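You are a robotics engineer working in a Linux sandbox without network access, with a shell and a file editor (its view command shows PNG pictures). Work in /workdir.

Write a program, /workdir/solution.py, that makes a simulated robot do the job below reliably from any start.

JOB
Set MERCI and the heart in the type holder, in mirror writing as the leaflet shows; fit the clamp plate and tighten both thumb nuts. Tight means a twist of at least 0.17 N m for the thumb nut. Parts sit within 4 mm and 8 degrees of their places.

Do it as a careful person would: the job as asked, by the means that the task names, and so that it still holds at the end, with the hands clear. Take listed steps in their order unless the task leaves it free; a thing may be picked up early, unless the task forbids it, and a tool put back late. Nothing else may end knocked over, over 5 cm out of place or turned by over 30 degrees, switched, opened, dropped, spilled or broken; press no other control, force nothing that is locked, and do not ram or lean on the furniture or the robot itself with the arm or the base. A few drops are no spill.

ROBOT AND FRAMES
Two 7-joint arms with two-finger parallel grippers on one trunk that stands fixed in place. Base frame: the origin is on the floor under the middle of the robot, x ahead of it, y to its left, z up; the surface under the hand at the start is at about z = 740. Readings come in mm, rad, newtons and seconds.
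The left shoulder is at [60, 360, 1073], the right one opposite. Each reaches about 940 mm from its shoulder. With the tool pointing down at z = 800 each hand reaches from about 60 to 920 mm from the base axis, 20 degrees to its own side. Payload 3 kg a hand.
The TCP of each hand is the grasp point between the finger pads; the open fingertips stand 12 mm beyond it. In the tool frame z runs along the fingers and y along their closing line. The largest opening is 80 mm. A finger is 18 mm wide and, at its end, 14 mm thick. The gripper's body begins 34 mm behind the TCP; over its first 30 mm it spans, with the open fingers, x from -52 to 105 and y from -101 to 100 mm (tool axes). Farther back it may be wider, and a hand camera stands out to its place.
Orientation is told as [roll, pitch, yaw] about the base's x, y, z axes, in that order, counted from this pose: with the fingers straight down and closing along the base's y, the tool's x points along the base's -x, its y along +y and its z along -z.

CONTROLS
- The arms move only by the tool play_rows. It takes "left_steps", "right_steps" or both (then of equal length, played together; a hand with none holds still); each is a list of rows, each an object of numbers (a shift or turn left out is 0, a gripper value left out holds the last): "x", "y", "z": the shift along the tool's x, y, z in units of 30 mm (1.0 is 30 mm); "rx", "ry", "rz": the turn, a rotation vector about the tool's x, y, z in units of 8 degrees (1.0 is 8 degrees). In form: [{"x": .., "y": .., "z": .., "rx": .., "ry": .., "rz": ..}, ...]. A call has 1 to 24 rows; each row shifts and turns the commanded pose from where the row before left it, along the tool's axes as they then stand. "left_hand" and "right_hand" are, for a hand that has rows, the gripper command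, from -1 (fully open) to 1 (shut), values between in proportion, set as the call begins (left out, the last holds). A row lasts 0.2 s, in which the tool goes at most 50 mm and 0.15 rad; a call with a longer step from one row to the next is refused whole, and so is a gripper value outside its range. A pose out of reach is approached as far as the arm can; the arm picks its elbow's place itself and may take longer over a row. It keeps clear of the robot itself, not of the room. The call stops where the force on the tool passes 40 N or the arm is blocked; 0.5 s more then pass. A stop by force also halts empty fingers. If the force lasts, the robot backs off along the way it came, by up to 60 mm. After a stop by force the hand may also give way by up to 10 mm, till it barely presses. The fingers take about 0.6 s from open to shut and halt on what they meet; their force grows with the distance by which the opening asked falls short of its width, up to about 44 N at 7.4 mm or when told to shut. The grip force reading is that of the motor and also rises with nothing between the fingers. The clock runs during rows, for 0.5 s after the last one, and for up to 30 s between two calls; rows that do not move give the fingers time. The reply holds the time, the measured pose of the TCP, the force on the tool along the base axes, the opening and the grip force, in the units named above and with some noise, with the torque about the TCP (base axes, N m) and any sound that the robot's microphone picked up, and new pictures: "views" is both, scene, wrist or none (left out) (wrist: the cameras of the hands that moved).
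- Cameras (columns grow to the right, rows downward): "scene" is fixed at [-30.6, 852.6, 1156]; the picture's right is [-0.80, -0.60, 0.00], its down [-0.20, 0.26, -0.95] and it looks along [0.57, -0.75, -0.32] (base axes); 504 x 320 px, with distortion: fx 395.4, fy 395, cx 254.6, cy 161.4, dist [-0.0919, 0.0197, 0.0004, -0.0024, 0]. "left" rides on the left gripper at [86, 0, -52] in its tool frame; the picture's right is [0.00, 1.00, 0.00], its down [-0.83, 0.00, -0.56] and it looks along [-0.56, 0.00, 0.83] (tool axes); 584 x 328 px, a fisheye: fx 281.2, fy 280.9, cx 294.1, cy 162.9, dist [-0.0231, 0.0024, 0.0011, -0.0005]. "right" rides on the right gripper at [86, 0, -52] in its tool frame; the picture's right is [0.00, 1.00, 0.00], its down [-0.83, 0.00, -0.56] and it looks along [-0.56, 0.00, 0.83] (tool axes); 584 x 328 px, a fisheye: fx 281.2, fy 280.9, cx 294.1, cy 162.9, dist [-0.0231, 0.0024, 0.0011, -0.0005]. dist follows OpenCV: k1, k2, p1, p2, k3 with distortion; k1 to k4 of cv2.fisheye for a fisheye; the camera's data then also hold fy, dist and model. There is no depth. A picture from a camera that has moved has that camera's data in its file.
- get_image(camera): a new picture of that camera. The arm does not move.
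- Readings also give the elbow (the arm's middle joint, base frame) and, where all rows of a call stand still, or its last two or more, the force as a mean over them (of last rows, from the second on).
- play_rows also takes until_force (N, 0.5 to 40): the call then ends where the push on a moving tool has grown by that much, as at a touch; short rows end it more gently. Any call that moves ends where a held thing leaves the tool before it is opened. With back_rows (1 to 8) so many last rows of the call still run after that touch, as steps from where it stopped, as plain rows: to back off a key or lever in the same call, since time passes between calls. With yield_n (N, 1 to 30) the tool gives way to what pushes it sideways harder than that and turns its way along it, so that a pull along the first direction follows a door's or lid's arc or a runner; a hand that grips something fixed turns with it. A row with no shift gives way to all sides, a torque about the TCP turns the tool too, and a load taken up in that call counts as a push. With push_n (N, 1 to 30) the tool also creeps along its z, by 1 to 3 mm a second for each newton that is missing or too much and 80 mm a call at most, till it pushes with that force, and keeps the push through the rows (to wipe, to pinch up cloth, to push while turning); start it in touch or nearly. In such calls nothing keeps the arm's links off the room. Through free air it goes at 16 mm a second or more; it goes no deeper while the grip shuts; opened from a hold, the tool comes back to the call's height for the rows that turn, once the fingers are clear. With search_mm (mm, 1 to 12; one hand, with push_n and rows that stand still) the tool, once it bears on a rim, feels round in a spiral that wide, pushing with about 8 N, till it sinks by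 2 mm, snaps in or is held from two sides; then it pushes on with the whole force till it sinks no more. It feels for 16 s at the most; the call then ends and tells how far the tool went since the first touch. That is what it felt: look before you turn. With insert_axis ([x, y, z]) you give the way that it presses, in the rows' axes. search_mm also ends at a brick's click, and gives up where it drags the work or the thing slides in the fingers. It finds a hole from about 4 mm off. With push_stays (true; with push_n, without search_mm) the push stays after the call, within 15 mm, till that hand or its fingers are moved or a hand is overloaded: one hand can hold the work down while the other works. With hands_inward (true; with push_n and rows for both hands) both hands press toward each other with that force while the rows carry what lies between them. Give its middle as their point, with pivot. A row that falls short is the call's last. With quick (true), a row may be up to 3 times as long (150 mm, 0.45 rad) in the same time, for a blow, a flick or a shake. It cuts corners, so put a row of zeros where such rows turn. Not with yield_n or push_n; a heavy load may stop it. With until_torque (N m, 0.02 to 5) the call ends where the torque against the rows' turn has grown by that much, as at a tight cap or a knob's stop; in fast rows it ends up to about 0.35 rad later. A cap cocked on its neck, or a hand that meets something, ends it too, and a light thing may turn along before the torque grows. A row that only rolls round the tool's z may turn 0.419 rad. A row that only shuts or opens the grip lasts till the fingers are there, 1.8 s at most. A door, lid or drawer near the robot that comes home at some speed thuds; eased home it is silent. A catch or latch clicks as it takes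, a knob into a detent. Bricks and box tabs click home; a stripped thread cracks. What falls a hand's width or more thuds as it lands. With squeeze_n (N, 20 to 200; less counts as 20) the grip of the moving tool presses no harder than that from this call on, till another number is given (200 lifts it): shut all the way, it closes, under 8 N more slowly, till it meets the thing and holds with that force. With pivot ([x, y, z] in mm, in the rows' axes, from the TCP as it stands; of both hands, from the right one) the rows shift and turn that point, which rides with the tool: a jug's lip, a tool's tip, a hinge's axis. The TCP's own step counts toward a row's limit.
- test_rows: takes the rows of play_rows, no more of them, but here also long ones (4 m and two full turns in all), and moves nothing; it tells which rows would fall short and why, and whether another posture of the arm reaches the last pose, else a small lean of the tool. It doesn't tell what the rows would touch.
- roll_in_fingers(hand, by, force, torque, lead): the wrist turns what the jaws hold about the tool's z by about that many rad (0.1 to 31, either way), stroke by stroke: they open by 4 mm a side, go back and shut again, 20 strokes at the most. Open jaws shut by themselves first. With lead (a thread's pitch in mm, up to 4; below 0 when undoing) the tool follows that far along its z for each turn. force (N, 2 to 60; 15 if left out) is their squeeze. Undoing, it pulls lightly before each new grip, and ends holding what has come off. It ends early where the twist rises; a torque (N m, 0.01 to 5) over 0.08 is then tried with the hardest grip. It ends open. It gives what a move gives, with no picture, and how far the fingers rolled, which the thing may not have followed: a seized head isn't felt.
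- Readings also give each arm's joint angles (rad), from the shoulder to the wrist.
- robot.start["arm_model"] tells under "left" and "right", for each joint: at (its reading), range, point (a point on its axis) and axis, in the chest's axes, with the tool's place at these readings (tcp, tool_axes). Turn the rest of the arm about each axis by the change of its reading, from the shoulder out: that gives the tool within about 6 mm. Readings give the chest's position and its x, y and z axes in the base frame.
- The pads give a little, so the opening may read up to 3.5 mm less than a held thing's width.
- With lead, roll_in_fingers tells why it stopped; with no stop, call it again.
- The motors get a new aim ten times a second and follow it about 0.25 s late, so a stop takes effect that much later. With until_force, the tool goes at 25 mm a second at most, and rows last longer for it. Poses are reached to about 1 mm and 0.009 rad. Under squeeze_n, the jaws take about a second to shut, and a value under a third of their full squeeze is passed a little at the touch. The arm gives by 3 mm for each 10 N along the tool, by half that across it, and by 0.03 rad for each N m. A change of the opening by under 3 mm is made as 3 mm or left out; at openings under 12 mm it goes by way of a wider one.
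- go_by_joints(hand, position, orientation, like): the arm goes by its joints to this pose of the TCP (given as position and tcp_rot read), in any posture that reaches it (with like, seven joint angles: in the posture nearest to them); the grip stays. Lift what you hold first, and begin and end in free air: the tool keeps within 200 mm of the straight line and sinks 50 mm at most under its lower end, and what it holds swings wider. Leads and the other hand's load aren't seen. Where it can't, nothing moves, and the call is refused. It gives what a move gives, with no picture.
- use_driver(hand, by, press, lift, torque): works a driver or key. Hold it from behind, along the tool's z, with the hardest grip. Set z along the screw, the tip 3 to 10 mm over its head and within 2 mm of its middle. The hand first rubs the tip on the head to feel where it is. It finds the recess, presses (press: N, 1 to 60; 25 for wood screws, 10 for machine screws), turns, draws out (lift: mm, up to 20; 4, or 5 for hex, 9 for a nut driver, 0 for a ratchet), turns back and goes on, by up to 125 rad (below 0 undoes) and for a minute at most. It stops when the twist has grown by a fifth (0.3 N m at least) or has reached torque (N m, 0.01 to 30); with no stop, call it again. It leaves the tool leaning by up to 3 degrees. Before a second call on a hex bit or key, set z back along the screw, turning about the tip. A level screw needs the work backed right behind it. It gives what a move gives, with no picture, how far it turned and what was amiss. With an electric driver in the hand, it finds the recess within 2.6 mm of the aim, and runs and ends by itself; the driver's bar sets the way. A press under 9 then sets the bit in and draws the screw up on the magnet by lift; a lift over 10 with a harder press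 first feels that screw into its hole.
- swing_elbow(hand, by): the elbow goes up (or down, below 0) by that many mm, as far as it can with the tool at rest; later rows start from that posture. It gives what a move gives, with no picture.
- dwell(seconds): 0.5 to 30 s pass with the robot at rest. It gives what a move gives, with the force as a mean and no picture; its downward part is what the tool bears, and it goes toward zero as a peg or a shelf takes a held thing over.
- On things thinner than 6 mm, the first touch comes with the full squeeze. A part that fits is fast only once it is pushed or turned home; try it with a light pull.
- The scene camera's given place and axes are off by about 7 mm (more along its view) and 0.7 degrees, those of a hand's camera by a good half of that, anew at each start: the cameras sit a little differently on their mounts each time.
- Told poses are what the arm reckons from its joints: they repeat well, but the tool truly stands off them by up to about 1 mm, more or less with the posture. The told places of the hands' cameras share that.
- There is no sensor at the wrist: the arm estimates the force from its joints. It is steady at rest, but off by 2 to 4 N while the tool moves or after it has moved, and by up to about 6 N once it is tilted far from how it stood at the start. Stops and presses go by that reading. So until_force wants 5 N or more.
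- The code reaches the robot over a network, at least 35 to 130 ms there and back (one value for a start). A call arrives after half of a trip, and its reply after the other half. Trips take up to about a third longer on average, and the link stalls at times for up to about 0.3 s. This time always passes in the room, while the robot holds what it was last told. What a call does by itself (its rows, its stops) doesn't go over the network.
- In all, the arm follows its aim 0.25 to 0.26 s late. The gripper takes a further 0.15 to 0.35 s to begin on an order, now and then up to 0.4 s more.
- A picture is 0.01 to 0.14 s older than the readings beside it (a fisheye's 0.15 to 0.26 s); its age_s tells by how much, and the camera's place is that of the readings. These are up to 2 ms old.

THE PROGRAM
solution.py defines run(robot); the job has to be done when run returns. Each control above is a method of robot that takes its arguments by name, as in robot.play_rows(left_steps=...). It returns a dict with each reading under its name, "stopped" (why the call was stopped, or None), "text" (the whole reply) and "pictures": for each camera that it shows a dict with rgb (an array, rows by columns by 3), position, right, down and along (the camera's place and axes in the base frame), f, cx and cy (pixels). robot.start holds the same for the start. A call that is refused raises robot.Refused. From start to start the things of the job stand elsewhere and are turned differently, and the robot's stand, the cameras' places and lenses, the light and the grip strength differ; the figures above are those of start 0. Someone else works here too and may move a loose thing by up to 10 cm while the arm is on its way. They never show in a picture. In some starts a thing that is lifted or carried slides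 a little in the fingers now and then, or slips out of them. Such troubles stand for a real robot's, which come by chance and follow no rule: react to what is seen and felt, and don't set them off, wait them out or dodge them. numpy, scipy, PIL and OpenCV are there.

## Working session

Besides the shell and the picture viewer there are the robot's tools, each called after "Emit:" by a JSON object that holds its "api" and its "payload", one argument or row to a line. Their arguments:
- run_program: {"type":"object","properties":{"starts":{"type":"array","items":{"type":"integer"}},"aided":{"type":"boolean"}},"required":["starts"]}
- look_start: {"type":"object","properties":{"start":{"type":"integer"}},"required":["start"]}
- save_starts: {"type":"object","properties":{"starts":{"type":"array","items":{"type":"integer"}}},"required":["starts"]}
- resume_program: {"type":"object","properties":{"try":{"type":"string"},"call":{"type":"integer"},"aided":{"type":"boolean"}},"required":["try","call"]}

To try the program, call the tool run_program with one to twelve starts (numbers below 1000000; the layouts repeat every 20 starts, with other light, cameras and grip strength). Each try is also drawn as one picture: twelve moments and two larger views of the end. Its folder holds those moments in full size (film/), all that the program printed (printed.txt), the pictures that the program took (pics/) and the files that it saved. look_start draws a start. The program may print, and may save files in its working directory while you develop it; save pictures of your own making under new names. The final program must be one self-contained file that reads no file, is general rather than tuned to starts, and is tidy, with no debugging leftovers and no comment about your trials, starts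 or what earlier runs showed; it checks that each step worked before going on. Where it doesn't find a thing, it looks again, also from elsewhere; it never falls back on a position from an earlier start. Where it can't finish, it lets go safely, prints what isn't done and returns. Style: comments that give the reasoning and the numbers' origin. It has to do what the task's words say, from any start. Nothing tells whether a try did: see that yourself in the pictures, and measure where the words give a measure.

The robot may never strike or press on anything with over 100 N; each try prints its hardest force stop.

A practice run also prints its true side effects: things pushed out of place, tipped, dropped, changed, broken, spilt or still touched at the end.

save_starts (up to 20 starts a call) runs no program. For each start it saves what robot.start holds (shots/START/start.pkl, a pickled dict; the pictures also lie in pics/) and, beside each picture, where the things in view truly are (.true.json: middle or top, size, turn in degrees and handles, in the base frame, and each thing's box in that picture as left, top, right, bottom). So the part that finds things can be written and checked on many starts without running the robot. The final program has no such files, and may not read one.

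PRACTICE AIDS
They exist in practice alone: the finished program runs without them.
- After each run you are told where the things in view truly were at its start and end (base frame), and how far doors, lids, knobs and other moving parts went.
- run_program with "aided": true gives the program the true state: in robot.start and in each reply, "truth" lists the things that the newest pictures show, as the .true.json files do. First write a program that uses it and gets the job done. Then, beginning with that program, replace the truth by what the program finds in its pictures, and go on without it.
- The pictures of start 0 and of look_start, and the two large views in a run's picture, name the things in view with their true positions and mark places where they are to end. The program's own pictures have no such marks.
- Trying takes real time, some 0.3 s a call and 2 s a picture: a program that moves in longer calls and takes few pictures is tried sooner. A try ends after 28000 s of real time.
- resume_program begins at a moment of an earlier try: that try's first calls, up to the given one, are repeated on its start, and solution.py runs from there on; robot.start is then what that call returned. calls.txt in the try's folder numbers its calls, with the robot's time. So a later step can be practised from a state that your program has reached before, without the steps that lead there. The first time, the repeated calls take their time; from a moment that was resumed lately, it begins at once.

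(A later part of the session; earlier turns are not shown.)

```bash
cd /workdir && ls && wc -l src/* && cat build.sh && cat src/debug.py && cat src/00* src/10_geometry.py src/20_camera.py 2>/dev/null
```

```text
__pycache__
build.sh
dev
pics
runs
shots
solution.py
src
start0
   118 src/10_geometry.py
   136 src/20_camera.py
   168 src/25_fit.py
    56 src/30_things.py
   247 src/35_parts.py
   287 src/40_arm.py
   131 src/50_bench.py
   124 src/60_grips.py
   539 src/70_job.py
    62 src/collect.py
    49 src/debug.py
    38 src/ex1.py
    48 src/ex2.py
    13 src/ex3.py
    26 src/ex4.py
    31 src/ex_common.py
     6 src/tmp_view.py
  2079 total
#!/bin/bash
# build.sh [final]: concatenates the sources; the final build leaves the logging lines out
cd /workdir
if [ "$1" = final ]; then cat src/[0-9]*.py | grep -v -E '^\s*(log|keep)\(' > solution.py
else cat src/[0-9]*.py src/debug.py "$@" > solution.py; fi
python3 -m py_compile solution.py && wc -l solution.py

import pickle, time
K = np.r_[1, 1, 1, 57.3, 57.3, 57.3]
KEPT = []
T0 = time.time()
MAX_TROUBLES = 3
class Abort(Exception): pass
def fmt(a):
    if isinstance(a, (float, np.floating)): return "%.2f" % a
    if isinstance(a, np.ndarray): return "[" + " ".join("%.1f" % v for v in a.ravel()) + "]"
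    return str(a)
def log(*a):
    with open("log.txt", "a") as f: f.write("%4d %5.0f " % (ROBOT.n, ROBOT.t) + " ".join(map(fmt, a)) + "\n")
_view_init = View.__init__
def _init(self, eye, tool, gap, picture):
    _view_init(self, eye, tool, gap, picture)
    self.i, self.truth = ROBOT.pics - 1, ROBOT.last.get("truth")
    self.n, self.side = ROBOT.n, [k for k, p in ROBOT.last["pictures"].items() if p is picture][0]
View.__init__ = _init
def keep(tag, part, views, ref, boxes=()):
    KEPT.append(dict(tag=tag, n=ROBOT.n, kind=part and part.kind, pose=part and part.pose.copy(), ref=ref, boxes=[(b.low, b.high, b.pose) for b in boxes],
                     views=[dict(i=v.i, truth=v.truth, n=v.n, side=v.side, tool=v.tool, gap=v.gap, eye=dict(v.eye.__dict__)) for v in views]))
class Spy:
    pics = 0
    def __init__(self, robot): self.r, self.n, self.t, self.troubles, self.spent = robot, 0, 0, 0, 0
    def __getattr__(self, name):
        f = getattr(self.r, name)
        if name in ("start", "Refused"): return f
        def g(**k):
            self.n += 1
            t0 = time.time(); r = f(**k); self.spent += time.time() - t0
            self.t = r.get("t", self.t) or self.t; self.last = r; self.pics += len(r.get('pictures') or ())
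            if name == "test_rows" and "fall short" in r["text"]: log("   test:", list(k)[0][:5], r["text"][:300].replace("\n", " "))
            if r.get("stopped") and "until_force" not in k: log("   stopped:", name, r["stopped"])
            return r
        return g
_run, _print = run, print
def print(*a):
    _print(*a); log("PRINT", *a)
    ROBOT.troubles += a[0].startswith("Trying")
    if ROBOT.troubles >= MAX_TROUBLES: raise Abort
def run(robot):
    global ROBOT
    ROBOT = Spy(robot)
    try: _run(ROBOT)
    except Abort: _print("ABORTED")
    finally:
        log("real time", time.time() - T0, "in calls", ROBOT.spent)
        pickle.dump(KEPT, open("kept.pkl", "wb"))
import copy
import itertools
from functools import cache, cached_property

import cv2
import numpy as np
from scipy.spatial.transform import Rotation

# Lengths are in mm and angles in degrees, unless a name or a comment says otherwise.
TABLE = 740.0
UP = np.array([0.0, 0.0, 1.0])


class Trouble(Exception):
    """A step did not work out; the caller may look again and retry."""


# ----------------------------------------------------------------------------- frames and boxes

def frame(position=(0, 0, 0), yaw=0.0, pitch=0.0, roll=0.0):
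    """4 x 4 pose: turned about x, then y, then z, then shifted."""
    pose = np.eye(4)
    pose[:3, :3] = Rotation.from_euler("xyz", [roll, pitch, yaw], degrees=True).as_matrix()
    pose[:3, 3] = position
    return pose


def nudge(step):
    """The small motion given by a shift and a rotation vector (rad)."""
    pose = np.eye(4)
    pose[:3, :3] = cv2.Rodrigues(np.array(step[3:6], float))[0]
    pose[:3, 3] = step[:3]
    return pose


def inverse(pose):
    back = np.eye(4)
    back[:3, :3] = pose[:3, :3].T
    back[:3, 3] = -pose[:3, 3] @ pose[:3, :3]
    return back


def apply(pose, points):
    return np.asarray(points, float) @ pose[:3, :3].T + pose[:3, 3]


def unit(v):
    return v / (np.linalg.norm(v, axis=-1, keepdims=True) + 1e-12)


def wrap(angle, period=360.0):
    return (angle + period / 2) % period - period / 2


def yaw_of(pose):
    return np.degrees(np.arctan2(pose[1, 0], pose[0, 0]))


def tilt_of(pose):
    return np.degrees(np.arccos(np.clip(pose[2, 2], -1, 1)))


def turn_between(a, b):
    return np.degrees(np.arccos(np.clip((np.sum(a[:3, :3] * b[:3, :3]) - 1) / 2, -1, 1)))


def apart(a, b):
    """Distance over the table between two poses."""
    return np.hypot(*(a[:2, 3] - b[:2, 3]))


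FINGERS_DOWN = np.diag([-1.0, 1.0, -1.0, 1.0])


def tool_frame(way):
    """Pose of a waypoint (x, y, z, yaw, pitch, roll). A positive pitch lifts the camera's side."""
    return frame(way[:3], *way[3:]) @ FINGERS_DOWN


def waypoint(pose, near_yaw=0.0):
    """The reverse of tool_frame. The yaw counts on past half a turn, as the wrist joint does."""
    roll, pitch, yaw = Rotation.from_matrix((pose @ FINGERS_DOWN)[:3, :3]).as_euler("xyz", degrees=True)
    return np.r_[pose[:3, 3], near_yaw + wrap(yaw - near_yaw), pitch, roll]


class Box:
    """A box given by its extents along the axes of a pose."""

    def __init__(self, x, y, z, pose=None):
        self.low, self.high = np.array([x, y, z], float).T
        self.pose = np.eye(4) if pose is None else pose
        self.half = (self.high - self.low) / 2
        self.centre = apply(self.pose, (self.high + self.low) / 2)

    def at(self, pose, grown=0.0):
        return Box(*np.c_[self.low - grown, self.high + grown], pose @ self.pose)

    def corners(self):
        return apply(self.pose, list(itertools.product(*np.c_[self.low, self.high])))

    def surface(self, spacing):
        ticks = [np.linspace(a, b, int(np.ceil((b - a) / spacing)) + 1) for a, b in zip(self.low, self.high)]
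        points = np.stack(np.meshgrid(*ticks), -1).reshape(-1, 3)
        return apply(self.pose, points[((points == self.low) | (points == self.high)).any(1)])

    def distance(self, points):
        """Signed distance of points from the box, negative inside."""
        out = np.abs((points - self.centre) @ self.pose[:3, :3]) - self.half
        return np.linalg.norm(np.maximum(out, 0), axis=-1) + np.minimum(out.max(-1), 0)

    def hides(self, eye, points):
        """Whether the box stands between the eye and each point."""
        start = (eye - self.centre) @ self.pose[:3, :3]
        along = (points - eye) @ self.pose[:3, :3] + 1e-9
        a, b = (-self.half - start) / along, (self.half - start) / along
        enter, leave = np.minimum(a, b).max(-1), np.maximum(a, b).min(-1)
        return (enter < leave) & (leave > 0) & (enter < 1)


# ----------------------------------------------------------------------------- cameras and pictures

def ramp(values, low, high):
    """0 at low, 1 at high and straight in between."""
    return np.clip((values - low) / (high - low), 0, 1)


def sample(image, pixels):
    """Bilinear look-up for an array of pixel positions."""
    flat = pixels.reshape(-1, pixels.shape[-2], 2).astype(np.float32)
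    values = cv2.remap(image, flat, None, cv2.INTER_LINEAR, borderMode=cv2.BORDER_REPLICATE)
    return values.reshape(pixels.shape[:-1] + image.shape[2:])


class Eye:
    """A hand's fisheye camera. Its told mount is several mm off and is corrected by calibrate()."""

    def __init__(self, tool, picture):
        camera = np.eye(4)
        axes = np.array([picture[name] for name in ("right", "down", "along")]).T
        camera[:3, :3] = Rotation.from_matrix(axes).as_matrix()
        camera[:3, 3] = picture["position"]
        self.told = inverse(tool) @ camera
        self.mount = self.told.copy()
        self.focal = np.array([picture["f"], picture["fy"]])
        self.centre = np.array([picture["cx"], picture["cy"]])
        self.dist = list(picture["dist"])
        self.size = np.array(picture["rgb"].shape[1::-1])

    def stretch(self, angle):
        k, square = self.dist, angle * angle
        return 1 + square * (k[0] + square * (k[1] + square * (k[2] + square * k[3])))

    def pixels(self, points):
        """Where points given in the camera's axes show."""
        off_axis = np.hypot(points[..., 0], points[..., 1]) + 1e-9
        angle = np.arctan2(off_axis, points[..., 2])
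        return points[..., :2] * (angle * self.stretch(angle) / off_axis)[..., None] * self.focal + self.centre

    def rays(self, pixels):
        flat = (pixels - self.centre) / self.focal
        angle = radius = np.linalg.norm(flat, axis=-1, keepdims=True) + 1e-9
        for _ in range(4):
            angle = radius / self.stretch(angle)
        return np.concatenate([flat * np.sin(angle) / radius, np.cos(angle)], -1)

    def shows(self, pixels):
        # The corners of the picture are black beyond about 295 px from its centre.
        inside = ((pixels > 2) & (pixels < self.size - 3)).all(-1)
        return inside & (np.linalg.norm(pixels - self.centre, axis=-1) < 285)


class View:
    """One picture with the pose that it was taken from.

    Exposure and colour cast differ between cameras, so colours are told relative to the green table,
    which fills a third or more of every picture: red and blue are the logs of those channels over green,
    light is the log of the brightness. In these terms steel and paper are at red 0.2, blue 0.05 to 0.12,
    the pale boards at 0.3, -0.1, brass at 0.2 to 0.5, below -0.6, and the handle at 0.5, -0.9.
    """

    def __init__(self, eye, tool, gap, picture):
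        self.eye, self.tool, self.gap, self.rgb = eye, tool, gap, picture["rgb"]
        self.in_front = [box.at(tool, 1.0) for box in finger_boxes(gap)]
        logs = np.log(cv2.GaussianBlur(self.rgb.astype(np.float32), (0, 0), 0.7) + 10)
        light, red, blue = logs[..., 1], logs[..., 0] - logs[..., 1], logs[..., 2] - logs[..., 1]
        green = (red < -0.08) & (blue > -0.45) & (blue < 0.1) & (light > np.log(60))
        if green.mean() < 0.02:
            green = light > 0
        self.light, self.red, self.blue = (c - np.median(c[green]) for c in (light, red, blue))
        self.level = float(np.median(self.rgb[..., 1][green])) + 1

    @property
    def camera(self):
        return self.tool @ self.eye.mount

    @property
    def origin(self):
        return self.camera[:3, 3]

    def project(self, points):
        return self.eye.pixels(apply(inverse(self.camera), points))

    def on_level(self, pixels, z):
        """Where the rays through pixels meet a level plane."""
        rays = self.eye.rays(np.asarray(pixels, float)) @ self.camera[:3, :3].T
        return self.origin + rays * (z - self.origin[2]) / np.minimum(rays[..., 2:], -0.01)

    def sees(self, points, others=()):
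        """Which points lie in the picture, hidden neither by the hand nor by other boxes."""
        seen = self.eye.shows(self.project(points))
        for box in self.in_front + list(others):
            seen &= ~box.hides(self.origin, points)
        return seen

    @cached_property
    def tones(self):
        """Brightness and two colour differences. They are linear in the picture, so blur moves no edge."""
        mix = np.array([[0.3, 0.6, 0.1], [2, -2, 0], [0, -1, 1]], np.float32)
        return cv2.GaussianBlur(self.rgb.astype(np.float32), (0, 0), 0.6) @ mix.T / self.level

    # How much each pixel looks like a material, from 0 to 1.

    @cached_property
    def dark(self):
        return ramp(self.light, -0.7, -1.1)

    @cached_property
    def table(self):
        return ramp(self.red, 0.12, 0.05) * ramp(self.blue, -0.5, -0.3) * ramp(self.light, -1.5, -1.2)

    @cached_property
    def yellow(self):
        """Brass, and the cream of the letters at blue -0.3."""
        return ramp(self.blue, -0.17, -0.27) * (1 - self.table)

    @cached_property
    def part(self):
        return np.maximum(self.yellow, self.dark * (1 - self.table))

    @cached_property
    def wood(self):
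        return ramp(self.red, 0.2, 0.26) * ramp(self.blue, 0.02, -0.03) * (1 - self.part)

    @property
    def grey(self):
        return ramp(self.red, 0.06, 0.12) * ramp(self.blue, -0.08, -0.01)

    @property
    def paper(self):
        return self.grey * ramp(self.blue, 0.24, 0.17) * ramp(self.light, -0.9, -0.6)

    @property
    def brown(self):
        return ramp(self.blue, -0.3, -0.5) * ramp(self.red, 0.3, 0.4)
```

```bash
cd /workdir && cat src/25_fit.py src/30_things.py
```

```text
# ----------------------------------------------------------------------------- fitting shapes to pictures

def rectangle(half_x, half_y, z):
    """Corners, anticlockwise from above."""
    return [(-half_x, -half_y, z), (half_x, -half_y, z), (half_x, half_y, z), (-half_x, half_y, z), (-half_x, -half_y, z)]


def circle(radius, z, x=0.0):
    angles = np.linspace(0, 2 * np.pi, 17)
    return np.c_[x + radius * np.cos(angles), radius * np.sin(angles), np.full(17, z)]


class Shape:
    """A rigid thing: the boxes that it fills and the lines on it that show as edges.

    With dark, the thing is black and lies to the left of each line as the camera sees it. Its outline is
    that of the hulls: convex bodies given by their corners, the boxes unless told otherwise.
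    """

    def __init__(self, boxes, lines=(), spacing=3.0, dark=False, hulls=None):
        self.boxes, self.dark = boxes, dark
        self.hulls = np.array(hulls or [box.corners() for box in boxes])
        points, tangents = [], []
        for line in lines:
            line = np.array(line, float)
            for a, b in zip(line, line[1:]):
                count = max(1, round(np.linalg.norm(b - a) / spacing))
                points += [a + (b - a) * (i + 0.5) / count for i in range(count)]
                tangents += [unit(b - a)] * count
        self.points, self.tangents = np.array(points), np.array(tangents)

    @cached_property
    def middle(self):
        return (self.hulls.min((0, 1)) + self.hulls.max((0, 1))) / 2

    def at(self, pose, grown=0.0):
        return [box.at(pose, grown) for box in self.boxes]

    def moved(self, pose):
        """Its boxes and edges in another frame."""
        other = copy.copy(self)
        other.boxes, other.points, other.tangents = self.at(pose), apply(pose, self.points), self.tangents @ pose[:3, :3].T
        return other


class Edges:
    """The edges found in one view near those of a shape, and how they would move with it and with the camera."""

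    def __init__(self, shape, pose, view, reach, others=(), on_hand=False):
        world = apply(pose, shape.points)
        seen = view.eye.shows(view.project(world)) if on_hand else view.sees(world, list(others) + shape.at(pose, -0.2))
        if shape.dark:
            # Between two black faces no edge shows, so the thing must not lie behind the edge either.
            for box in shape.at(pose, -0.2):
                seen &= ~box.hides(view.origin, 2 * world - view.origin)
        self.count = int(seen.sum())
        to_camera = inverse(view.camera) @ pose
        local, turn = shape.points[seen], to_camera[:3, :3]
        points = apply(to_camera, local)
        pixels = view.eye.pixels(points)
        slopes = (view.eye.pixels(points[:, None] + 0.01 * np.eye(3)) - pixels[:, None]) / 0.01
        along = unit(np.einsum("nk,nkd->nd", shape.tangents[seen] @ turn.T, slopes))
        right = np.c_[-along[:, 1], along[:, 0]]
        pull = np.einsum("nkd,nd->nk", slopes, right)
        self.by_pose = np.c_[pull @ turn, np.cross(local, pull @ turn)]
        self.by_mount = -np.c_[pull, np.cross(points, pull)]
        self.offsets, self.weights = np.zeros(self.count), np.zeros(self.count)
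        if self.count:
            self.search(view, pixels, along, right, reach, shape.dark)

    def search(self, view, pixels, along, right, reach, dark):
        steps = np.arange(-reach - 1.5, reach + 1.6, 0.5)
        across = pixels[:, None] + steps[:, None] * right[:, None]
        tones = np.mean([sample(view.tones, across + side * along[:, None]) for side in (-1, 0, 1)], 0)
        change = tones[:, 4:] - tones[:, :-4]
        strength = np.maximum(change[..., 0], 0) if dark else np.linalg.norm(change, axis=-1)
        before, middle, after = strength[:, :-2], strength[:, 1:-1], strength[:, 2:]
        steps = steps[3:-3]
        crests = middle * (middle > before) * (middle >= after)
        # Of two edges the nearer one wins, unless the other is far stronger.
        rows, best = np.arange(self.count), np.argmax(np.sqrt(crests) * (1 - 0.5 * (steps / reach) ** 2), 1)
        before, middle, after = before[rows, best], middle[rows, best], after[rows, best]
        self.offsets = steps[best] + 0.25 * np.clip((after - before) / (2 * middle - before - after + 1e-9), -1, 1)
        self.weights = ramp(crests[rows, best], 0.03, 0.15)

    def robust(self, scale):
        return self.weights / (1 + (self.offsets / scale) ** 2) ** 2

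    @property
    def agreeing(self):
        return float(np.sum((self.weights > 0.3) & (np.abs(self.offsets) < 1.3)))


def solve(terms, deviation, leeway):
    """One Gauss-Newton step for (rows, edges, scale) terms, drawn to a prior of the given leeway."""
    normal, side = np.diag(1 / leeway ** 2), -deviation / leeway ** 2
    for rows, edges, scale in terms:
        # Neighbouring edge points err together, so each counts as if it were a whole pixel off.
        weighted = rows.T * edges.robust(scale)
        normal, side = normal + weighted @ rows, side + weighted @ edges.offsets
    return np.linalg.solve(normal, side)


def step_between(a, b):
    step = inverse(a) @ b
    return np.r_[step[:3, 3], Rotation.from_matrix(step[:3, :3]).as_rotvec()]


# How far a pose may move along and about its own axes (mm, rad).
ON_LEVEL = np.array([20, 20, 1e-3, 1e-5, 1e-5, 0.3])
ANYHOW = np.array([10, 10, 10, 0.3, 0.3, 0.3])


def align(shape, pose, views, leeway, reaches=(4, 3, 2, 2), others=()):
    """Move a shape till its edges lie on those in the views. Also tells what share of them does."""
    first = pose
    for reach in reaches:
        for _ in range(2):
            found = [Edges(shape, pose, view, reach, others) for view in views]
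            pose = pose @ nudge(solve([(e.by_pose, e, 0.6 * reach) for e in found], step_between(first, pose), leeway))
    return pose, sum(e.agreeing for e in found) / max(20, sum(e.count for e in found))


CELL = 3.0


def grid(x, y, z):
    """Points CELL apart over a rectangle; rows run along x."""
    return np.stack(np.broadcast_arrays(np.arange(*x, CELL)[None], np.arange(*y, CELL)[:, None], float(z)), -1)


def chart(views, points, material):
    """A map of where the views show a material, from 1 (all do) to -1 (none does). Steep views count most."""
    total, weights = 0, 1e-4
    for view in views:
        weight = view.sees(points) * unit(view.origin - points)[..., 2] ** 4
        total, weights = total + weight * (2 * sample(getattr(view, material), view.project(points)) - 1), weights + weight
    return (total / weights).astype(np.float32)


def peaks(score, least, spacing):
    """Indices of the local maxima of a map that reach a least value, the highest first."""
    tops = (score == cv2.dilate(score, np.ones((2 * int(spacing / CELL) + 1,) * 2))) & (score > least)
    return sorted(zip(*np.nonzero(tops)), key=lambda index: -score[index])


def match(views, points, pattern, yaws):
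    """Places (score, pose) where a flat pattern fits, the best first.

    The pattern lists, for each material, rectangles (x0, x1, y0, y1) that should show it and ones that
    should not. A score of 1 means that all do so.
    """
    charts = {material: chart(views, points, material) for material in pattern}
    radius = max(np.hypot(max(-r[0], r[1]), max(-r[2], r[3])) for both in pattern.values() for rs in both for r in rs)
    radius -= radius % CELL
    around = grid((-radius, radius + 1), (-radius, radius + 1), 0)
    best, best_yaw = np.full(points.shape[:2], -1.0), np.zeros(points.shape[:2])
    for yaw in yaws:
        x, y, _ = np.moveaxis(apply(frame(yaw=-yaw), around), -1, 0)
        score = 0
        for material, both in pattern.items():
            masks = [np.any([(x >= r[0]) & (x < r[1]) & (y >= r[2]) & (y < r[3]) for r in rs], 0) for rs in both]
            kernel = (masks[0] / masks[0].sum() - masks[1] / masks[1].sum()) / (2 * len(pattern))
            score = score + cv2.filter2D(charts[material], -1, kernel.astype(np.float32), borderType=cv2.BORDER_CONSTANT)
        best_yaw[score > best] = yaw
        best = np.maximum(best, score)
    return [(best[at], frame((*points[at][:2], TABLE), best_yaw[at])) for at in peaks(best, 0.25, 60)]

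# ----------------------------------------------------------------------------- the things

# All sizes were measured in close pictures and by touch. Every frame has its origin in the thing's underside.

# The holder: x runs along the slot, y toward the handle.
SLOT_LENGTH, SLOT_FLOOR, RIM, STUD_X, STUD_TIP = 96.0, 12.0, 19.5, 68.5, 35.0
HOLDER = Shape([Box((-86, 86), (-23.75, 23.75), (0, RIM)), Box((-4, 4), (23, 55), (6, 14)), Box((-10, 10), (50, 126), (0, 20))]
               + [Box((x - 3, x + 3), (-3, 3), (RIM, STUD_TIP)) for x in (-STUD_X, STUD_X)],
               [rectangle(86, 23.75, RIM), rectangle(48.1, 12.9, RIM)], 3.0)
HOLDER_PATTERN = {
    "grey": ([(-86, 86, 13, 23), (-86, 86, -23, -13), (-86, -50, -13, 13), (50, 86, -13, 13)],
             [(-86, 86, 27, 42), (-86, 86, -42, -27), (-110, -89, -30, 30), (89, 110, -30, 30)]),
    "brown": ([(-7, 7, 58, 120)], [(-26, -14, 58, 120), (14, 26, 58, 120)])}

PLATE_THICKNESS, RIB_TOP = 5.0, 14.0
PLATE = Shape([Box(x, y, (0, PLATE_THICKNESS))
               for x, y in (((-84, 84), (10, 20)), ((-84, 84), (-20, -10)), ((-84, -48.5), (-20, 20)), ((48.5, 84), (-20, 20)))],
              [line for z in (0, PLATE_THICKNESS) for line in (rectangle(84, 20, z), rectangle(48.5, 10, z)[::-1])], dark=True)
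RIBS = Box((-60, 60), (-32, 32), (-RIB_TOP, -1))     # round the two that carry it on its rest
# The plate is black, but grey where it mirrors a lamp.
PLATE_PATTERN = dict.fromkeys(("dark", "grey"), (
    [(-84, 84, 10, 20), (-84, 84, -20, -10), (-84, -49, -10, 10), (49, 84, -10, 10)],
    [(-44, 44, -6, 6), (-84, 84, 25, 33), (-84, 84, -33, -25), (-100, -88, -20, 20), (88, 100, -20, 20)]))

# A leaflet is an A3 sheet that leans back on a stand; its frame lies in the middle of its lower edge.
SHEET = frame(roll=63.2)
LEAFLET = Shape([Box((-210, 210), (0, 297), (-130, 0), SHEET)],
                [apply(SHEET, [(-210, 200, 0), (-210, 0, 0), (210, 0, 0), (210, 200, 0)])], 8.0)
LEAFLET_PATTERN = {"paper": ([(-210, 210, 3, 24)], [(-210, 210, -20, -3), (-240, -214, 0, 24), (214, 240, 0, 24)])}


def pads(gap):
    """The edges of the black finger pads that the hand's own camera sees, in tool axes."""
    lines = []
    for side in (1, -1):
        for line in ([(9, 9.4, -5), (9, 9.3, 7.5)], [(9, 8, 8.4), (9, 2.5, 8.3)], [(-9, 2.5, -6.4), (-9, 8, -6.4)]):
            lines.append([(x, side * (gap / 2 + y), z) for x, y, z in line][::side])
    return Shape([], lines, 1.0, dark=True)


def calibrate(eye, views):
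    """Correct a camera's mount by the finger pads in its views, and tell what share of their edges fits.

    This ties the camera to the true fingers, which is what counts for gripping and fitting. It takes two
    different openings to tell the pads' distance from how much blur widens them.
    """
    eye.mount = eye.told
    for reach in (20, 14, 9, 6, 4, 3, 2, 2):
        # The told mount is off by up to 9 mm and 0.6 degrees. The turn is freed once the pads are near,
        # but not that about the closing line, which they don't show.
        leeway = np.r_[5, 5, 5, 1e-5, [0.004 if reach < 6 else 1e-5] * 2, 0.5]
        found = [Edges(pads(view.gap), view.tool, view, reach, on_hand=True) for view in views]
        terms = [(np.c_[e.by_mount, np.ones(e.count)], e, 0.6 * reach) for e in found]
        eye.mount = eye.mount @ nudge(solve(terms, np.r_[step_between(eye.told, eye.mount), 0], leeway))
    return sum(e.agreeing for e in found) / sum(e.count for e in found)
```

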